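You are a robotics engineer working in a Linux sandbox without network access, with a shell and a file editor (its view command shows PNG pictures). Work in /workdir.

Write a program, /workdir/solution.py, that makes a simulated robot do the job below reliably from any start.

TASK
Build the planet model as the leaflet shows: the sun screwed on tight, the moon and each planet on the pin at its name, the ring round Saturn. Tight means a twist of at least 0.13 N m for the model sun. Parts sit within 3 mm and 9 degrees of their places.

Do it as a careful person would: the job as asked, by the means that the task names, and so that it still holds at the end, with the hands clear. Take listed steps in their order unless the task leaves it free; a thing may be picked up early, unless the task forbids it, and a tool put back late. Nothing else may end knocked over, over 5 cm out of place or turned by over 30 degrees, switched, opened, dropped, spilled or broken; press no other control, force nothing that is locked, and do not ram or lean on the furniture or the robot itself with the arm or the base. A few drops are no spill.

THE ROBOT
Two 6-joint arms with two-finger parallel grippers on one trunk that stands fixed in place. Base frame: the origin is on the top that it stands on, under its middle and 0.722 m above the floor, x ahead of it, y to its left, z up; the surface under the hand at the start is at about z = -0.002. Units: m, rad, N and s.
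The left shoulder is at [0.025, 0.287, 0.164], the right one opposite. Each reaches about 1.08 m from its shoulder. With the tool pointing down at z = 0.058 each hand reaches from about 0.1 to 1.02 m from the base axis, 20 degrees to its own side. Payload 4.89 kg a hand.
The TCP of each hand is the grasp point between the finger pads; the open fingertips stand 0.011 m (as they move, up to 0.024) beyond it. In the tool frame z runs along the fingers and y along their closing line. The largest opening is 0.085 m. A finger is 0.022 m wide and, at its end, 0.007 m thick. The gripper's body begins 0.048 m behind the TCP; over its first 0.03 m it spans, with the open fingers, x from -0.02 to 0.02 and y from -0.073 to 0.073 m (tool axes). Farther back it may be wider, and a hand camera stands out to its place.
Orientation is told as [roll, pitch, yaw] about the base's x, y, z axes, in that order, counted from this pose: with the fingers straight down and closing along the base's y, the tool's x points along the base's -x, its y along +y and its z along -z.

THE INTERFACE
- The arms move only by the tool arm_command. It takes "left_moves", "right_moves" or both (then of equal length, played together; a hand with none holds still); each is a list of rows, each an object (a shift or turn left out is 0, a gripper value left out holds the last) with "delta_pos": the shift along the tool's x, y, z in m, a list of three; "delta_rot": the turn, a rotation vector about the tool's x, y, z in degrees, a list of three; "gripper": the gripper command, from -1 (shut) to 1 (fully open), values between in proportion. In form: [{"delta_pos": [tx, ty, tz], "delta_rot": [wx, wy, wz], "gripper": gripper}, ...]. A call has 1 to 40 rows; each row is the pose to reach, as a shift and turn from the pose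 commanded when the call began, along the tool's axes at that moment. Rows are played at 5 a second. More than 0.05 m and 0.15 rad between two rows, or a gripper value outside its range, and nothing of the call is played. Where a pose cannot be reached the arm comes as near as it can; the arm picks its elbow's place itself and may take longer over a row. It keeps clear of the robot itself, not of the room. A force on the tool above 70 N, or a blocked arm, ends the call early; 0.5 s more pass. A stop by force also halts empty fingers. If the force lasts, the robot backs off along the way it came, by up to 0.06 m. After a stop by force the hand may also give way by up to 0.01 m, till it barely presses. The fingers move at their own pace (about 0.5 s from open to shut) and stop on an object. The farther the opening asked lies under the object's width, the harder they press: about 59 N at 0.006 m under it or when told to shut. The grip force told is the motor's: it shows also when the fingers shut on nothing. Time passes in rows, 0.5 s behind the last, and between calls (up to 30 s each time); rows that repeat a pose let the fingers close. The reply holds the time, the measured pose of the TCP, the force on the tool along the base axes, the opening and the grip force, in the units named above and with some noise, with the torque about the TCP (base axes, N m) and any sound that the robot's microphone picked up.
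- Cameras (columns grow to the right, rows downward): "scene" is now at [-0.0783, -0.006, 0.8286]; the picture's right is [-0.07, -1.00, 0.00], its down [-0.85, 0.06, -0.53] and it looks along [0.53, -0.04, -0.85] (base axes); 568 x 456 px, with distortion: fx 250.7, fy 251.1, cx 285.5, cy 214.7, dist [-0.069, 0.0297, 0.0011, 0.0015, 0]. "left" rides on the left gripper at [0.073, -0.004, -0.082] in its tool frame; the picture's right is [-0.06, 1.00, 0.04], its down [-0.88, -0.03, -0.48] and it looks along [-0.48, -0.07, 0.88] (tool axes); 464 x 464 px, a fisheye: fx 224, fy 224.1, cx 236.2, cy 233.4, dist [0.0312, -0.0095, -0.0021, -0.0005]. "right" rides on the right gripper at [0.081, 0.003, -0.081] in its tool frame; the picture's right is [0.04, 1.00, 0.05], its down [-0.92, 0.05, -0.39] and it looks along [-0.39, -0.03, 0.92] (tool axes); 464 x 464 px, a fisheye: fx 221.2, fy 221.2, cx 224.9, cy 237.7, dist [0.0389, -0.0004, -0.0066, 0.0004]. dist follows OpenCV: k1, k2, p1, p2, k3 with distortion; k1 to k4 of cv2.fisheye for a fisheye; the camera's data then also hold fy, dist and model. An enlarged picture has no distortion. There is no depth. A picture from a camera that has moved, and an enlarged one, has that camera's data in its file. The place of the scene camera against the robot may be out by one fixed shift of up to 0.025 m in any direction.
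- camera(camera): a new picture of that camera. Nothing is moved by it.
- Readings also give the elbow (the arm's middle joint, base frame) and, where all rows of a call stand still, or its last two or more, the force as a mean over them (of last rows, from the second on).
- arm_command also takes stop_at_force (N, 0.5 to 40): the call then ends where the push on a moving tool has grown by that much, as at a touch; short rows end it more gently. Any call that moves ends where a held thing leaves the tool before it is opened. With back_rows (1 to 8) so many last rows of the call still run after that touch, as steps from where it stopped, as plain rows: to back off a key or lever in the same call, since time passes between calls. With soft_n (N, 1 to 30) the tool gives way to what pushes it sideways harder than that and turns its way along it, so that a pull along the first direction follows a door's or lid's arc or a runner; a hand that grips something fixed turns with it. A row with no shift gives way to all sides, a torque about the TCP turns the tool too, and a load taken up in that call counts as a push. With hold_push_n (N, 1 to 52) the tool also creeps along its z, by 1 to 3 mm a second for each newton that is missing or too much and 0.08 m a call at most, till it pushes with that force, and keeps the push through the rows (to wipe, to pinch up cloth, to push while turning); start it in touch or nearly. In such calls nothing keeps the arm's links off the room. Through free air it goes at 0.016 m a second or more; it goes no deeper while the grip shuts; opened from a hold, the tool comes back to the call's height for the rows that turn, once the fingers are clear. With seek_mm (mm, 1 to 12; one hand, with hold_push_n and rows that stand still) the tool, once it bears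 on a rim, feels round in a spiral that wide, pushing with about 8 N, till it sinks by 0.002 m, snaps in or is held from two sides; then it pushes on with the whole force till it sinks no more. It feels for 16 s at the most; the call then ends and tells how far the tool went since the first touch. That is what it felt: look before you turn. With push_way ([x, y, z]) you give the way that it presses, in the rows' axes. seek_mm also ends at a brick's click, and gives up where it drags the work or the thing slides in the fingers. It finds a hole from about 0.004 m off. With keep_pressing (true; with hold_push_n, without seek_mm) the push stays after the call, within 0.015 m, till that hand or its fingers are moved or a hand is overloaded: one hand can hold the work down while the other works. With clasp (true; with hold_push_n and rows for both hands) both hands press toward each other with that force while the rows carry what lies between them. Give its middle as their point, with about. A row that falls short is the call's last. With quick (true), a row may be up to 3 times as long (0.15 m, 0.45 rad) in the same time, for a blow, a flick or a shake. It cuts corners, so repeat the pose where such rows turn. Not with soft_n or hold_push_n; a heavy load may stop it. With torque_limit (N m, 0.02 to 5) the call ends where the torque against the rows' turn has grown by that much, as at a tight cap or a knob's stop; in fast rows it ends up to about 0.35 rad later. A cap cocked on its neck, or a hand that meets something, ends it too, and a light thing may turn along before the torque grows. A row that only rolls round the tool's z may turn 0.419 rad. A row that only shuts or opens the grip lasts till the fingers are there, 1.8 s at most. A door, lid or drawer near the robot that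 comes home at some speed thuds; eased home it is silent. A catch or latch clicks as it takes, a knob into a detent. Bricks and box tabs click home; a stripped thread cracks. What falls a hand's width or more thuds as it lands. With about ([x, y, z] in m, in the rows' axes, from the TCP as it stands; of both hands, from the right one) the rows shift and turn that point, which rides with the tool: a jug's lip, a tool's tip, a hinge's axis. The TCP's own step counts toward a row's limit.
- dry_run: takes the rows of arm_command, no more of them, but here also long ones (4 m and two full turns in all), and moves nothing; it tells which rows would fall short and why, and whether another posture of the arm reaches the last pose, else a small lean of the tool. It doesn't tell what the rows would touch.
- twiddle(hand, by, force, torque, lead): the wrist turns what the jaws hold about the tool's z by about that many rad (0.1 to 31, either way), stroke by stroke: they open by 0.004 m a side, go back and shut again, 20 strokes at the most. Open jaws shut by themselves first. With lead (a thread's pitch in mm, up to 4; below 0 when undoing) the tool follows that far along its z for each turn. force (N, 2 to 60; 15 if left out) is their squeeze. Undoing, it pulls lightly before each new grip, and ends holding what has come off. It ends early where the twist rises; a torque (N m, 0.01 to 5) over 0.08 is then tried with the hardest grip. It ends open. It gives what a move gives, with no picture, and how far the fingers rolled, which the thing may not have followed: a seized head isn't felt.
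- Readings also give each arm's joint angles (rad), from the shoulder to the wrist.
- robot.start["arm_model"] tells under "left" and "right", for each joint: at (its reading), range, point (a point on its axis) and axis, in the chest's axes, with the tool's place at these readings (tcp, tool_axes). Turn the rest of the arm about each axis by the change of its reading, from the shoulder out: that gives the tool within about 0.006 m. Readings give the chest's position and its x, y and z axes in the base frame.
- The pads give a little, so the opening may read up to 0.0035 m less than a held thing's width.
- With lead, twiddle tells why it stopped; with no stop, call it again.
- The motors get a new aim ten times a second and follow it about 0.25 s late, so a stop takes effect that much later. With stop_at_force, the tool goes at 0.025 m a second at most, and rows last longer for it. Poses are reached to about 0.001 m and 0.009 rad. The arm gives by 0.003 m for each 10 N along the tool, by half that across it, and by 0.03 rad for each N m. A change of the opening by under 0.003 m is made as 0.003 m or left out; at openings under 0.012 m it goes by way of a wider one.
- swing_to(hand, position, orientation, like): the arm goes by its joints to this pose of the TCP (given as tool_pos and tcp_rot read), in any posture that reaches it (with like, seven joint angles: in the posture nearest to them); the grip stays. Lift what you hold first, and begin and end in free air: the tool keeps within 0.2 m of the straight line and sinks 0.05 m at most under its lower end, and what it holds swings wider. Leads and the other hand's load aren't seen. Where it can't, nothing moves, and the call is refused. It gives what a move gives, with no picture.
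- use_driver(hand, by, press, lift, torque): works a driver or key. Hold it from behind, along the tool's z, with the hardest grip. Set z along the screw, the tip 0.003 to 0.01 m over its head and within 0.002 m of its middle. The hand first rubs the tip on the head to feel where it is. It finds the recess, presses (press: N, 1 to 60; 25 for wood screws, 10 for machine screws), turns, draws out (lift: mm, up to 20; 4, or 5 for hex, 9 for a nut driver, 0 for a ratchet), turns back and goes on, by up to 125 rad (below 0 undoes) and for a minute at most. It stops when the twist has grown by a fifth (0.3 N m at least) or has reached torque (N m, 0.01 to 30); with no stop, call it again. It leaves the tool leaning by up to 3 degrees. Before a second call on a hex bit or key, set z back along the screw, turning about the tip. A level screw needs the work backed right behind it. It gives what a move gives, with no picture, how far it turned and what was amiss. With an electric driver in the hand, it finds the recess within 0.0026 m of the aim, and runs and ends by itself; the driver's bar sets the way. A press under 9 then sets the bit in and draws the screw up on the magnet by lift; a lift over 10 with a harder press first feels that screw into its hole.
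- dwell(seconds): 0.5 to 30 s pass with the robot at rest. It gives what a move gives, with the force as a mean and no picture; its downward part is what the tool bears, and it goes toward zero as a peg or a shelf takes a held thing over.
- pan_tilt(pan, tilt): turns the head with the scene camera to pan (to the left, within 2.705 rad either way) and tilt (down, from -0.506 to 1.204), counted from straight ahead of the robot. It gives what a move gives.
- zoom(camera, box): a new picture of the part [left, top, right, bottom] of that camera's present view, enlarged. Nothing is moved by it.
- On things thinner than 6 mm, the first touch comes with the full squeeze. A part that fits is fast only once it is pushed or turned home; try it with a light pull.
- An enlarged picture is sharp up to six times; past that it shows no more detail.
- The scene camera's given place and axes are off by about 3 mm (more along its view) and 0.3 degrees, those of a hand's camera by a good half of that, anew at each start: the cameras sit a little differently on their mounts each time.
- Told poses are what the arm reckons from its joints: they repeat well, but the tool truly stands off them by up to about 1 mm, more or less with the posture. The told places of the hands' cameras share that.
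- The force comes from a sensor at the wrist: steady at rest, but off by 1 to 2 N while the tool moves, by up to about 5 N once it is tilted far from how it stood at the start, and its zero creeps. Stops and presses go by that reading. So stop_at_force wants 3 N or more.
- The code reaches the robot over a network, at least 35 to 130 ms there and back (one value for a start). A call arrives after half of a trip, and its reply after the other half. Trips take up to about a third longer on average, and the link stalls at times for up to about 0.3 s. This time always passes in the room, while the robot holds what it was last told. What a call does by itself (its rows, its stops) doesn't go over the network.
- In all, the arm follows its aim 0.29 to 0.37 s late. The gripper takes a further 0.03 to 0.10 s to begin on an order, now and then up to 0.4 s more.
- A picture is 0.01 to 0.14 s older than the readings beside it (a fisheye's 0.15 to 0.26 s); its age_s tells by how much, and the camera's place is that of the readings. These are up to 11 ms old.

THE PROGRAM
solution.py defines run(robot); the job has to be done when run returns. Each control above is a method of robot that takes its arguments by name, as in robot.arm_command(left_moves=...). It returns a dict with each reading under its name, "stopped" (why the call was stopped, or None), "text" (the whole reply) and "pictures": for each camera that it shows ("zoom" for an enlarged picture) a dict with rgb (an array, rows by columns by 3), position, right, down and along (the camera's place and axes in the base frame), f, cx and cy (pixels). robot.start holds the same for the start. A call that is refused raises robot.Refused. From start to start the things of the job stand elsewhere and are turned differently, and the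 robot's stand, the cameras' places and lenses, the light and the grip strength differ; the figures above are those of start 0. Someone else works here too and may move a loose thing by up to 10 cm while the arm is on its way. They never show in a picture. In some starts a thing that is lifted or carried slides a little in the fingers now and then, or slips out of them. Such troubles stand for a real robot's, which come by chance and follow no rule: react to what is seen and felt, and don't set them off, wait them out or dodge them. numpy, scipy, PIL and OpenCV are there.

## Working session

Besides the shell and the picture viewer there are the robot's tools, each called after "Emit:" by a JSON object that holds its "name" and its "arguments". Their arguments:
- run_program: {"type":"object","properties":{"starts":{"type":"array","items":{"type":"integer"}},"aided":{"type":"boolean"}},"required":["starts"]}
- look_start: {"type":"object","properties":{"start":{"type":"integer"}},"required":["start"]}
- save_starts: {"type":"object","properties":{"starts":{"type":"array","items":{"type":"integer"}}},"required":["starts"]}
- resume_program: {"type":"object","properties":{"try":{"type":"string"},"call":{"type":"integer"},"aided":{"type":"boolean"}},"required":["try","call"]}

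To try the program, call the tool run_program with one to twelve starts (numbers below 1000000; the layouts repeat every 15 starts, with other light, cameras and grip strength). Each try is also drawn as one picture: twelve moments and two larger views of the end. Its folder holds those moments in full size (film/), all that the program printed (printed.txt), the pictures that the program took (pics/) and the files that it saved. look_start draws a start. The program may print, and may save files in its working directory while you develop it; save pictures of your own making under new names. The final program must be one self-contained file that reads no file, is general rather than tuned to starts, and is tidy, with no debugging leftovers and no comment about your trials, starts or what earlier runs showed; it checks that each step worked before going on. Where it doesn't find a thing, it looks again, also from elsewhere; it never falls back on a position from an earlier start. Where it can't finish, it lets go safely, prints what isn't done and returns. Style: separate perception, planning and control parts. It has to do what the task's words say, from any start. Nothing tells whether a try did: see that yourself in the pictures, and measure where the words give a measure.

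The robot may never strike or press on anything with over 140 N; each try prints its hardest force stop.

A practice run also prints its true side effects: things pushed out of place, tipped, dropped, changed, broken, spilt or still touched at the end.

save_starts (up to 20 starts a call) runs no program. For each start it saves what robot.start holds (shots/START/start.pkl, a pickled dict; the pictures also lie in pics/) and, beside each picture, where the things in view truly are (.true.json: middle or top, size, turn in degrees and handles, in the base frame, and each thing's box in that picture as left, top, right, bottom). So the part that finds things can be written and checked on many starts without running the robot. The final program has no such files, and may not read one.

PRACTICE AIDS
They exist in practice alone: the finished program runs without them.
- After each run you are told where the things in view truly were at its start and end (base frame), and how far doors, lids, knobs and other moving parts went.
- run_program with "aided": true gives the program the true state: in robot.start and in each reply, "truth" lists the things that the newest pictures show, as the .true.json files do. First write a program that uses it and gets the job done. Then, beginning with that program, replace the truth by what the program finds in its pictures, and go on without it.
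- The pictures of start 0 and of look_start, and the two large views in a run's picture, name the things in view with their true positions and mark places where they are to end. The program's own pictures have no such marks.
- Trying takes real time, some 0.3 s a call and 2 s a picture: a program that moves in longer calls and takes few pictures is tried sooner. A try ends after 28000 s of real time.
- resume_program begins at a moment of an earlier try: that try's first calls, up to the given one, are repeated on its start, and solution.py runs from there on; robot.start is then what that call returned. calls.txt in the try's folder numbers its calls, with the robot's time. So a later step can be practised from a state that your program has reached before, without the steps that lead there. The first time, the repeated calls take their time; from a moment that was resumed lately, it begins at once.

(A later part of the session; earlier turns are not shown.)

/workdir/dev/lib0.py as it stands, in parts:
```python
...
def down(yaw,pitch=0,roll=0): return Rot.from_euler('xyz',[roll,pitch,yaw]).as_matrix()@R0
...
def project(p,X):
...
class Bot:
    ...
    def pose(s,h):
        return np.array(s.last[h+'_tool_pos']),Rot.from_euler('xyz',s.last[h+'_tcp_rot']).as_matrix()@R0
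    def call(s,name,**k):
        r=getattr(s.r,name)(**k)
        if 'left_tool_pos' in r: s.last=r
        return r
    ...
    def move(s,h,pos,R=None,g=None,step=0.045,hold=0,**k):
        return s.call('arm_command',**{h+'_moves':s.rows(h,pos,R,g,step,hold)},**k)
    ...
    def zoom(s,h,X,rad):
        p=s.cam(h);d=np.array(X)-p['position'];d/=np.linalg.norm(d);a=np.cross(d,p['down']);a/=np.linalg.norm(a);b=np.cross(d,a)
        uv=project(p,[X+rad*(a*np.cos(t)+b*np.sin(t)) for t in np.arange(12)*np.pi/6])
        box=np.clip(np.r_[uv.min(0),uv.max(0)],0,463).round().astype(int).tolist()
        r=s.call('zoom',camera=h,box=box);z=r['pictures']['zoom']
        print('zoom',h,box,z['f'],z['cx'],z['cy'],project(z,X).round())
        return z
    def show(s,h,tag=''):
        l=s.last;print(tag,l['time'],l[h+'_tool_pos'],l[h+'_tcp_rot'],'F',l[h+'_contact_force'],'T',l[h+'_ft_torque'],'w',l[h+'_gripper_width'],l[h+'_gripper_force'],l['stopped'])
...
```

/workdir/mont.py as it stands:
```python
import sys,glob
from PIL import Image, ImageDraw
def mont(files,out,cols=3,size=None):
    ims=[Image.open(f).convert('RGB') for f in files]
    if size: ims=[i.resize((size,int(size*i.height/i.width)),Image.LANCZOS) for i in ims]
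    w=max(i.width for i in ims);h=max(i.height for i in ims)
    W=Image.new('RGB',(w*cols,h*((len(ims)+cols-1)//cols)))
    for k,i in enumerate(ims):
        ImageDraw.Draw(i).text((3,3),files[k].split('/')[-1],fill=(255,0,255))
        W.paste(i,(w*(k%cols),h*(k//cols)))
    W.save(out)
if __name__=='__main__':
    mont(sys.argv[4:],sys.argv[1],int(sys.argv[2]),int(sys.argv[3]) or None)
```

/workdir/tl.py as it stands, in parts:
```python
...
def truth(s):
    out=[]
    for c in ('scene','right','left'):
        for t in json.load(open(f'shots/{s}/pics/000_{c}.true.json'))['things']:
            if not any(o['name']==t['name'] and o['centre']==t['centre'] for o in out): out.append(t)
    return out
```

View /workdir/pics/a.png

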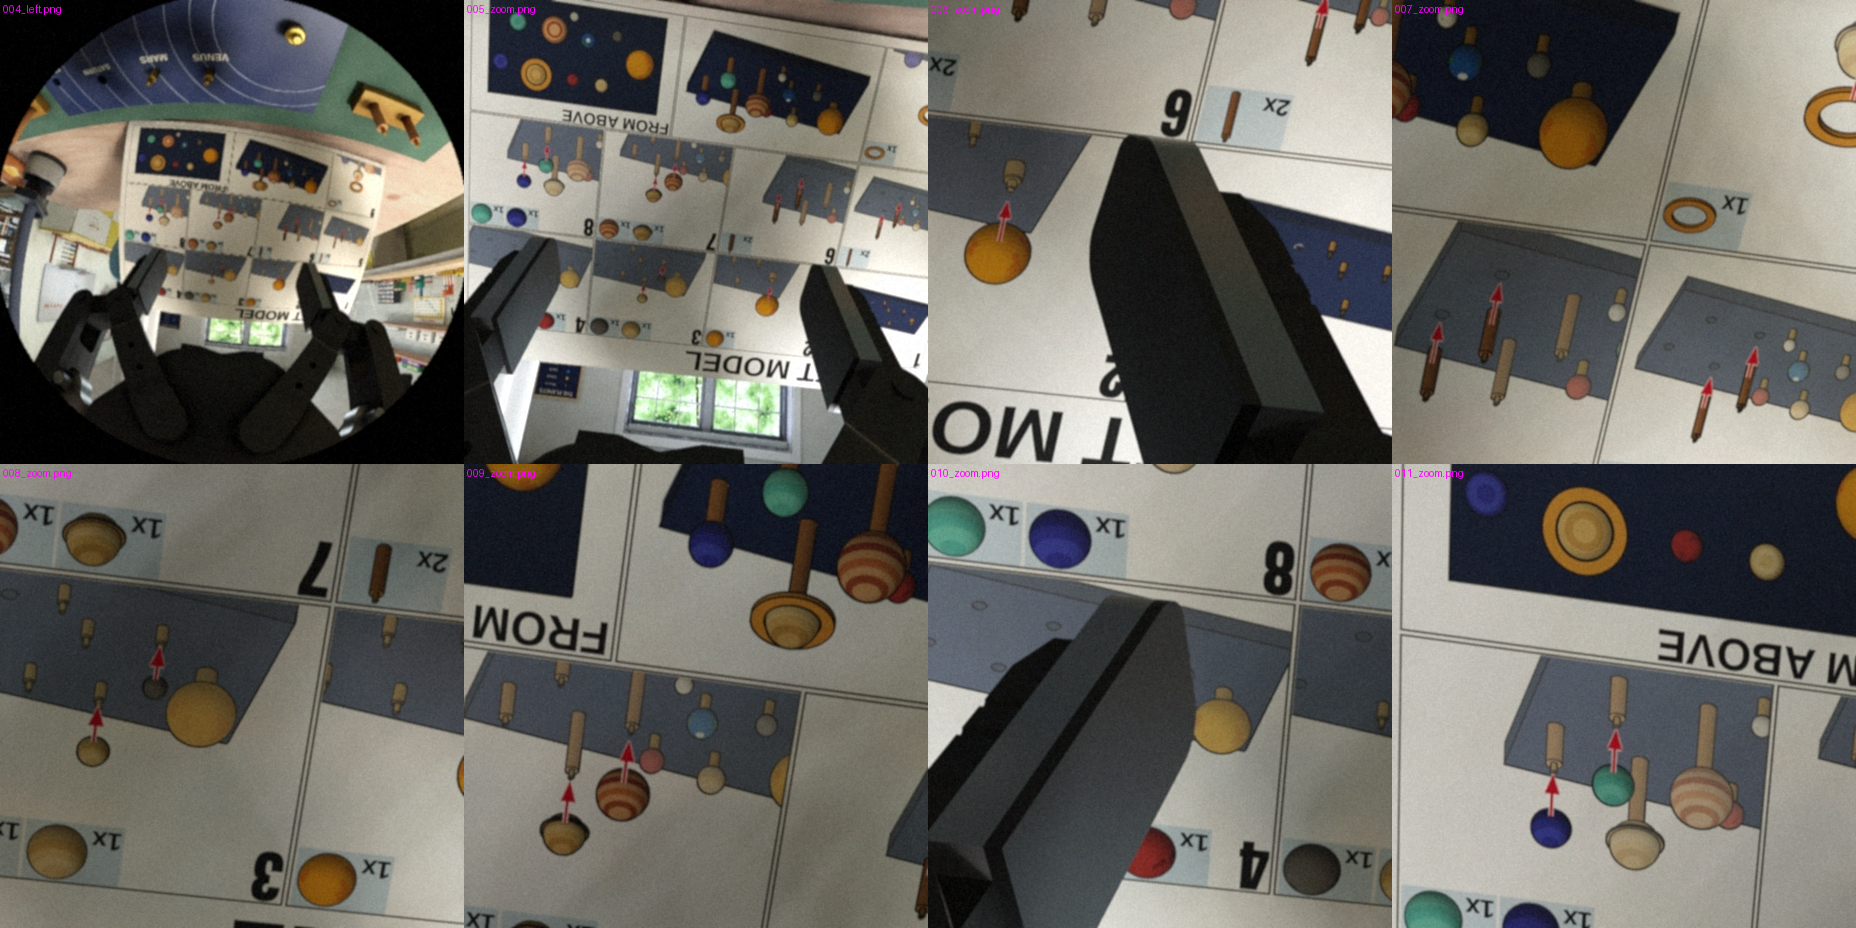

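View /workdir/pics/b.png

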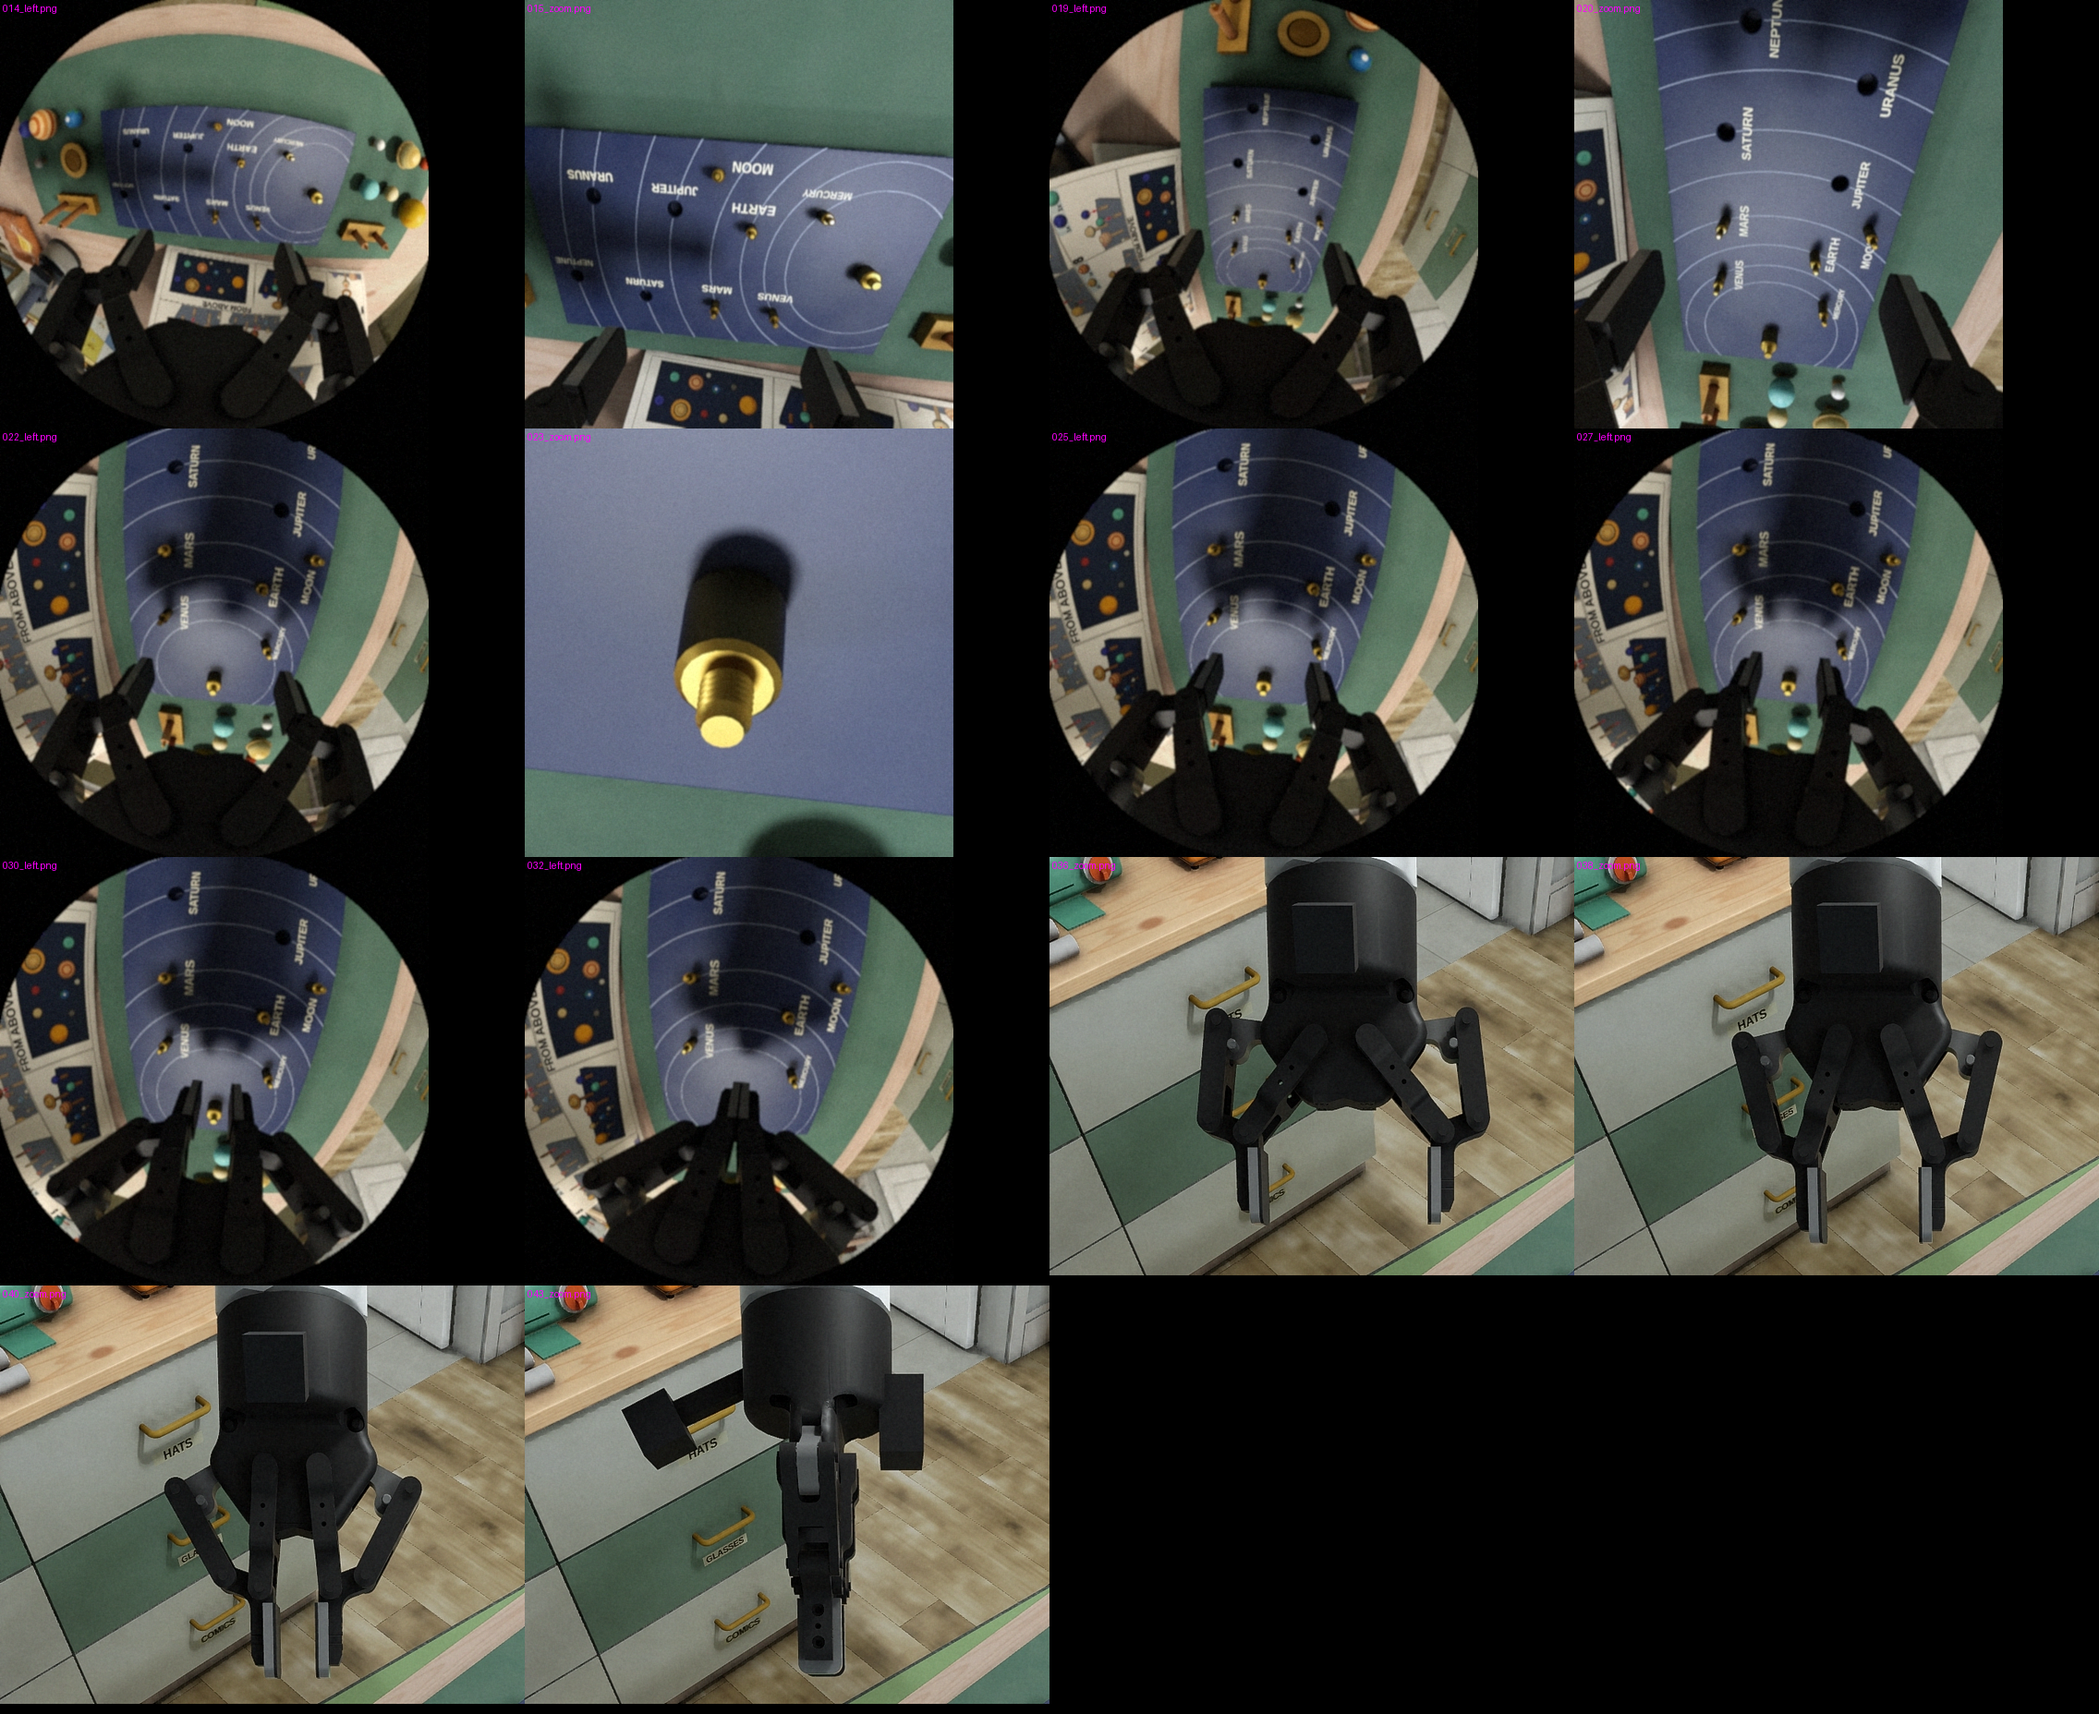

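```bash
cd /workdir; cat > dev/e2.py <<'E'
import json
def run(robot):
    b=Bot(robot);tr=list(robot.start['truth'])
    def add(r):
        for t in r.get('truth',[]):
            if not any(o['name']==t['name'] and np.linalg.norm(np.array(o['centre'])-t['centre'])<0.01 for o in tr): tr.append(t)
    for h in('left','right'):
        p,R=b.pose(h);b.move(h,[p[0],p[1],max(p[2],0.33)])
    b.move('left',[0.45,0.3,0.35],down(0))
    b.move('right',[0.2,-0.2,0.42],down(0));b.show('right');print(b.last['right_joint angles'])
    rods=np.array([t['centre'] for t in tr if 'rod' in t['name']]);rods[:,2]=0
    rods=rods[np.argsort(rods[:,1])];u=rods[-1]-rods[0];u/=np.linalg.norm(u);v=np.array([-u[1],u[0],0]);c=(rods[0]+rods[-1])/2-0.058*v
    add(b.call('camera',camera='scene'))
    sc=robot.start['pictures']['scene']
    uv=project(sc,c)[0]
    add(b.call('zoom',camera='scene',box=[uv[0]-120,uv[1]-90,uv[0]+120,uv[1]+110]))
    add(b.call('zoom',camera='scene',box=[uv[0]-55,uv[1]-45,uv[0]+55,uv[1]+45]))
    yaw=np.arctan2(v[1],v[0])
    b.move('left',c-0.1*v+[0,0,0.2],down(yaw,-1.0));b.call('dwell',seconds=0.5)
    add(b.call('camera',camera='left'))
    b.zoom('left',c+0.25*v+[0,0,0.13],0.25)
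    json.dump(tr,open('truth.json','w'))
E
cat dev/lib0.py dev/e2.py > solution.py
```

```text
(no output)
```

Emit:
{"name": "run_program", "arguments": {"starts": [0,10,12,13], "aided": true}}

```text
start 0: the program ran to its end; ended at 11 s after 11 calls; force stops 0; side effects: none; picture: runs/005_start0/film.png
truly, at the start (base frame, m): model mercury middle [0.608, -0.243, 0.021], turned 45.0 degrees; model venus middle [0.351, 0.07, 0.024], turned -82.0 degrees; model earth middle [0.593, -0.322, 0.025], turned 155.0 degrees; model moon middle [0.235, 0.115, 0.019], turned 24.0 degrees; model mars middle [0.676, -0.327, 0.022], turned -71.0 degrees; long rod middle [0.511, -0.341, 0.049], turned 27.0 degrees; model jupiter middle [0.315, 0.114, 0.034], turned 70.0 degrees; long rod middle [0.207, 0.031, 0.049], turned -94.0 degrees; model saturn middle [0.641, -0.283, 0.03], turned 129.0 degrees; planet ring middle [0.288, 0.049, 0.016], turned -65.0 degrees; short rod middle [0.541, -0.377, 0.036], turned 153.0 degrees; model uranus middle [0.56, -0.282, 0.027], turned -149.0 degrees; short rod middle [0.237, -0.006, 0.036], turned 173.0 degrees; model neptune middle [0.277, 0.161, 0.026], turned -135.0 degrees; model sun middle [0.636, -0.386, 0.03], turned -135.0 degrees; planet model base middle [0.418, -0.137, 0.028], turned 129.0 degrees
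truly, at the end (base frame, m): model mercury middle [0.608, -0.243, 0.021], turned 45.0 degrees; model venus middle [0.351, 0.07, 0.024], turned -82.0 degrees; model earth middle [0.593, -0.322, 0.025], turned 155.0 degrees; model moon middle [0.235, 0.115, 0.019], turned 24.0 degrees; long rod middle [0.511, -0.341, 0.049], turned 27.0 degrees; model jupiter middle [0.315, 0.114, 0.034], turned 70.0 degrees; long rod middle [0.207, 0.031, 0.049], turned -94.0 degrees; model saturn middle [0.641, -0.283, 0.03], turned 129.0 degrees; planet ring middle [0.288, 0.049, 0.016], turned -65.0 degrees; short rod middle [0.541, -0.377, 0.036], turned 153.0 degrees; model uranus middle [0.56, -0.282, 0.027], turned -149.0 degrees; short rod middle [0.237, -0.006, 0.036], turned 173.0 degrees; model neptune middle [0.277, 0.161, 0.026], turned -135.0 degrees; model sun middle [0.636, -0.386, 0.03], turned -135.0 degrees; planet model base middle [0.418, -0.137, 0.028], turned 129.0 degrees; green work board middle [0.436, -0.122, 0.01], turned 129.0 degrees
 5.4 [0.1998, -0.2005, 0.4205] [0.002, -0.005, 0.0] F [0.4, 0.1, 0.2] T [0.0, 0.05, -0.02] w 0.0852 0.1 None
[0.463, -0.604, 0.0, 1.787, 1.189, 1.571, 0.463]
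zoom left [141, 111, 365, 335] 377.6 190.6 257.7 [[217. 240.]]

start 10: the program ran to its end; ended at 12 s after 11 calls; force stops 0; side effects: none; picture: runs/005_start10/film.png
truly, at the start (base frame, m): model mercury middle [0.142, 0.175, 0.023], turned -157.0 degrees; model venus middle [0.585, -0.21, 0.027], turned 15.0 degrees; model earth middle [0.269, 0.149, 0.028], turned -159.0 degrees; model moon middle [0.586, -0.127, 0.022], turned 134.0 degrees; model mars middle [0.67, -0.2, 0.025], turned 85.0 degrees; long rod middle [0.504, -0.243, 0.052], turned 41.0 degrees; model jupiter middle [0.225, 0.188, 0.037], turned 139.0 degrees; long rod middle [0.541, -0.275, 0.052], turned 68.0 degrees; model saturn middle [0.626, -0.162, 0.033], turned 139.0 degrees; planet ring middle [0.209, 0.118, 0.018], turned 148.0 degrees; short rod middle [0.165, 0.052, 0.039], turned 31.0 degrees; model uranus middle [0.177, 0.23, 0.029], turned 1.0 degrees; short rod middle [0.128, 0.084, 0.039], turned 60.0 degrees; model neptune middle [0.544, -0.174, 0.029], turned 36.0 degrees; model sun middle [0.594, -0.297, 0.033], turned 3.0 degrees; planet model base middle [0.373, -0.051, 0.031], turned 139.0 degrees
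truly, at the end (base frame, m): model mercury middle [0.142, 0.175, 0.023], turned -157.0 degrees; model venus middle [0.585, -0.21, 0.027], turned 15.0 degrees; model earth middle [0.269, 0.149, 0.028], turned -159.0 degrees; model moon middle [0.586, -0.127, 0.022], turned 134.0 degrees; model mars middle [0.67, -0.2, 0.025], turned 85.0 degrees; long rod middle [0.504, -0.243, 0.052], turned 41.0 degrees; model jupiter middle [0.225, 0.188, 0.037], turned 139.0 degrees; long rod middle [0.541, -0.275, 0.052], turned 68.0 degrees; model saturn middle [0.626, -0.162, 0.033], turned 139.0 degrees; planet ring middle [0.209, 0.118, 0.018], turned 148.0 degrees; short rod middle [0.165, 0.052, 0.039], turned 31.0 degrees; model uranus middle [0.177, 0.23, 0.029], turned 1.0 degrees; short rod middle [0.128, 0.084, 0.039], turned 60.0 degrees; model neptune middle [0.544, -0.174, 0.029], turned 36.0 degrees; model sun middle [0.594, -0.297, 0.033], turned 3.0 degrees; planet model base middle [0.373, -0.051, 0.031], turned 139.0 degrees
 6.4 [0.2002, -0.2001, 0.4202] [0.002, -0.002, -0.002] F [0.4, 0.4, 0.2] T [-0.04, 0.05, -0.01] w 0.0852 0.1 None
[0.461, -0.6, 0.0, 1.785, 1.187, 1.569, 0.463]
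zoom left [113, 135, 322, 344] 389.2 259.2 206.4 [[240. 224.]]

start 12: the program ran to its end; ended at 12 s after 11 calls; force stops 0; side effects: none; picture: runs/005_start12/film.png
truly, at the start (base frame, m): model mercury middle [0.255, 0.111, 0.016], turned 15.0 degrees; model venus middle [0.69, -0.361, 0.019], turned -27.0 degrees; model earth middle [0.299, 0.156, 0.02], turned -119.0 degrees; model moon middle [0.623, -0.272, 0.014], turned -83.0 degrees; model mars middle [0.604, -0.352, 0.017], turned 151.0 degrees; long rod middle [0.222, 0.026, 0.044], turned 36.0 degrees; model jupiter middle [0.337, 0.106, 0.029], turned 127.0 degrees; long rod middle [0.251, -0.013, 0.044], turned -47.0 degrees; model saturn middle [0.655, -0.315, 0.025], turned 127.0 degrees; planet ring middle [0.308, 0.041, 0.01], turned -63.0 degrees; short rod middle [0.519, -0.368, 0.031], turned 108.0 degrees; model uranus middle [0.572, -0.31, 0.022], turned -62.0 degrees; short rod middle [0.548, -0.407, 0.031], turned -167.0 degrees; model neptune middle [0.372, 0.06, 0.021], turned 137.0 degrees; model sun middle [0.605, -0.434, 0.025], turned -17.0 degrees; planet model base middle [0.432, -0.156, 0.023], turned 127.0 degrees
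truly, at the end (base frame, m): model mercury middle [0.255, 0.111, 0.016], turned 15.0 degrees; model venus middle [0.69, -0.361, 0.019], turned -27.0 degrees; model earth middle [0.299, 0.156, 0.02], turned -119.0 degrees; model moon middle [0.623, -0.272, 0.014], turned -83.0 degrees; model mars middle [0.604, -0.352, 0.017], turned 151.0 degrees; long rod middle [0.222, 0.026, 0.044], turned 36.0 degrees; model jupiter middle [0.337, 0.106, 0.029], turned 127.0 degrees; long rod middle [0.251, -0.013, 0.044], turned -47.0 degrees; model saturn middle [0.655, -0.315, 0.025], turned 127.0 degrees; planet ring middle [0.308, 0.041, 0.01], turned -63.0 degrees; short rod middle [0.519, -0.368, 0.031], turned 108.0 degrees; model uranus middle [0.572, -0.31, 0.022], turned -62.0 degrees; short rod middle [0.548, -0.407, 0.031], turned -167.0 degrees; model neptune middle [0.372, 0.06, 0.021], turned 137.0 degrees; model sun middle [0.605, -0.434, 0.025], turned -17.0 degrees; planet model base middle [0.432, -0.156, 0.023], turned 127.0 degrees
 6.0 [0.2, -0.2002, 0.4198] [-0.002, -0.003, -0.002] F [0.1, -0.1, 0.2] T [0.02, 0.03, -0.04] w 0.0851 0.1 None
[0.466, -0.6, 0.0, 1.787, 1.189, 1.574, 0.468]
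zoom left [119, 136, 329, 345] 380.8 248.6 188.1 [[237. 218.]]

start 13: the program ran to its end; ended at 12 s after 11 calls; force stops 0; side effects: none; picture: runs/005_start13/film.png
truly, at the start (base frame, m): model mercury middle [0.189, 0.176, 0.017], turned -118.0 degrees; model venus middle [0.318, 0.151, 0.021], turned 175.0 degrees; model earth middle [0.645, -0.212, 0.022], turned 0.0 degrees; model moon middle [0.645, -0.127, 0.016], turned -87.0 degrees; model mars middle [0.733, -0.201, 0.019], turned 112.0 degrees; long rod middle [0.563, -0.247, 0.047], turned -53.0 degrees; model jupiter middle [0.273, 0.19, 0.031], turned -34.0 degrees; long rod middle [0.213, 0.05, 0.047], turned 0.0 degrees; model saturn middle [0.687, -0.162, 0.027], turned 140.0 degrees; planet ring middle [0.258, 0.118, 0.012], turned 130.0 degrees; short rod middle [0.175, 0.083, 0.033], turned -172.0 degrees; model uranus middle [0.603, -0.176, 0.023], turned -133.0 degrees; short rod middle [0.601, -0.279, 0.033], turned 73.0 degrees; model neptune middle [0.223, 0.232, 0.023], turned -101.0 degrees; model sun middle [0.672, -0.267, 0.027], turned -142.0 degrees; green work board middle [0.443, -0.033, 0.005], turned 140.0 degrees
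truly, at the end (base frame, m): model mercury middle [0.189, 0.176, 0.017], turned -118.0 degrees; model venus middle [0.318, 0.151, 0.021], turned 175.0 degrees; model earth middle [0.645, -0.212, 0.022], turned 0.0 degrees; model moon middle [0.645, -0.127, 0.016], turned -87.0 degrees; long rod middle [0.563, -0.247, 0.047], turned -53.0 degrees; model jupiter middle [0.273, 0.19, 0.031], turned -34.0 degrees; long rod middle [0.213, 0.05, 0.047], turned 0.0 degrees; model saturn middle [0.687, -0.162, 0.027], turned 140.0 degrees; planet ring middle [0.258, 0.118, 0.012], turned 130.0 degrees; short rod middle [0.175, 0.083, 0.033], turned -172.0 degrees; model uranus middle [0.603, -0.176, 0.023], turned -133.0 degrees; short rod middle [0.601, -0.279, 0.033], turned 73.0 degrees; model neptune middle [0.223, 0.232, 0.023], turned -101.0 degrees; model sun middle [0.672, -0.267, 0.027], turned -142.0 degrees; planet model base middle [0.427, -0.052, 0.025], turned 140.0 degrees; green work board middle [0.443, -0.033, 0.005], turned 140.0 degrees
 6.0 [0.1998, -0.2004, 0.4194] [0.0, -0.002, 0.0] F [0.2, 0.6, -0.1] T [-0.08, 0.06, 0.0] w 0.0851 0.0 None
[0.464, -0.6, 0.0, 1.787, 1.189, 1.571, 0.464]
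zoom left [147, 150, 355, 359] 384.8 198.2 195.6 [[222. 219.]]
```

```bash
cd /workdir; for s in 0 10 12 13; do python3 -c "
import json
for t in json.load(open('runs/005_start$s/truth.json')):
    if not t['name'].startswith(('model','long','short','planet ring')): print($s,t)
"; done; python3 mont.py pics/a.png 3 0 runs/005_start{0,10,12}/pics/*zoom.png
```

```text
0 {'name': 'planet model base', 'centre': [0.418, -0.137, 0.028], 'size': [0.311, 0.17, 0.044], 'yaw': 129.0, 'tilt': 0, 'foot_top_z': [0.006, 0.05]}
0 {'name': 'leaflet', 'centre': [0.17, -0.239, 0.13], 'size': [0.42, 0.193, 0.265], 'yaw': 128.0, 'tilt': 0, 'foot_top_z': [-0.002, 0.263]}
10 {'name': 'planet model base', 'centre': [0.373, -0.051, 0.031], 'size': [0.323, 0.176, 0.046], 'yaw': 139.0, 'tilt': 0, 'foot_top_z': [0.008, 0.054]}
10 {'name': 'leaflet', 'centre': [0.27, -0.318, 0.132], 'size': [0.42, 0.193, 0.265], 'yaw': 138.0, 'tilt': 0, 'foot_top_z': [0.0, 0.265]}
12 {'name': 'planet model base', 'centre': [0.432, -0.156, 0.023], 'size': [0.319, 0.174, 0.045], 'yaw': 127.0, 'tilt': 0, 'foot_top_z': [0.001, 0.046]}
12 {'name': 'leaflet', 'centre': [0.22, -0.292, 0.125], 'size': [0.42, 0.193, 0.265], 'yaw': 121.0, 'tilt': 0, 'foot_top_z': [-0.008, 0.257]}
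13 {'name': 'green work board', 'centre': [0.443, -0.033, 0.005], 'size': [0.798, 0.319, 0.025], 'yaw': 140.0, 'tilt': 0, 'foot_top_z': [-0.007, 0.018]}
13 {'name': 'leaflet', 'centre': [0.222, -0.27, 0.126], 'size': [0.42, 0.193, 0.265], 'yaw': 132.0, 'tilt': 0, 'foot_top_z': [-0.007, 0.258]}
13 {'name': 'planet model base', 'centre': [0.427, -0.052, 0.025], 'size': [0.329, 0.18, 0.047], 'yaw': 140.0, 'tilt': 0, 'foot_top_z': [0.002, 0.049]}
```

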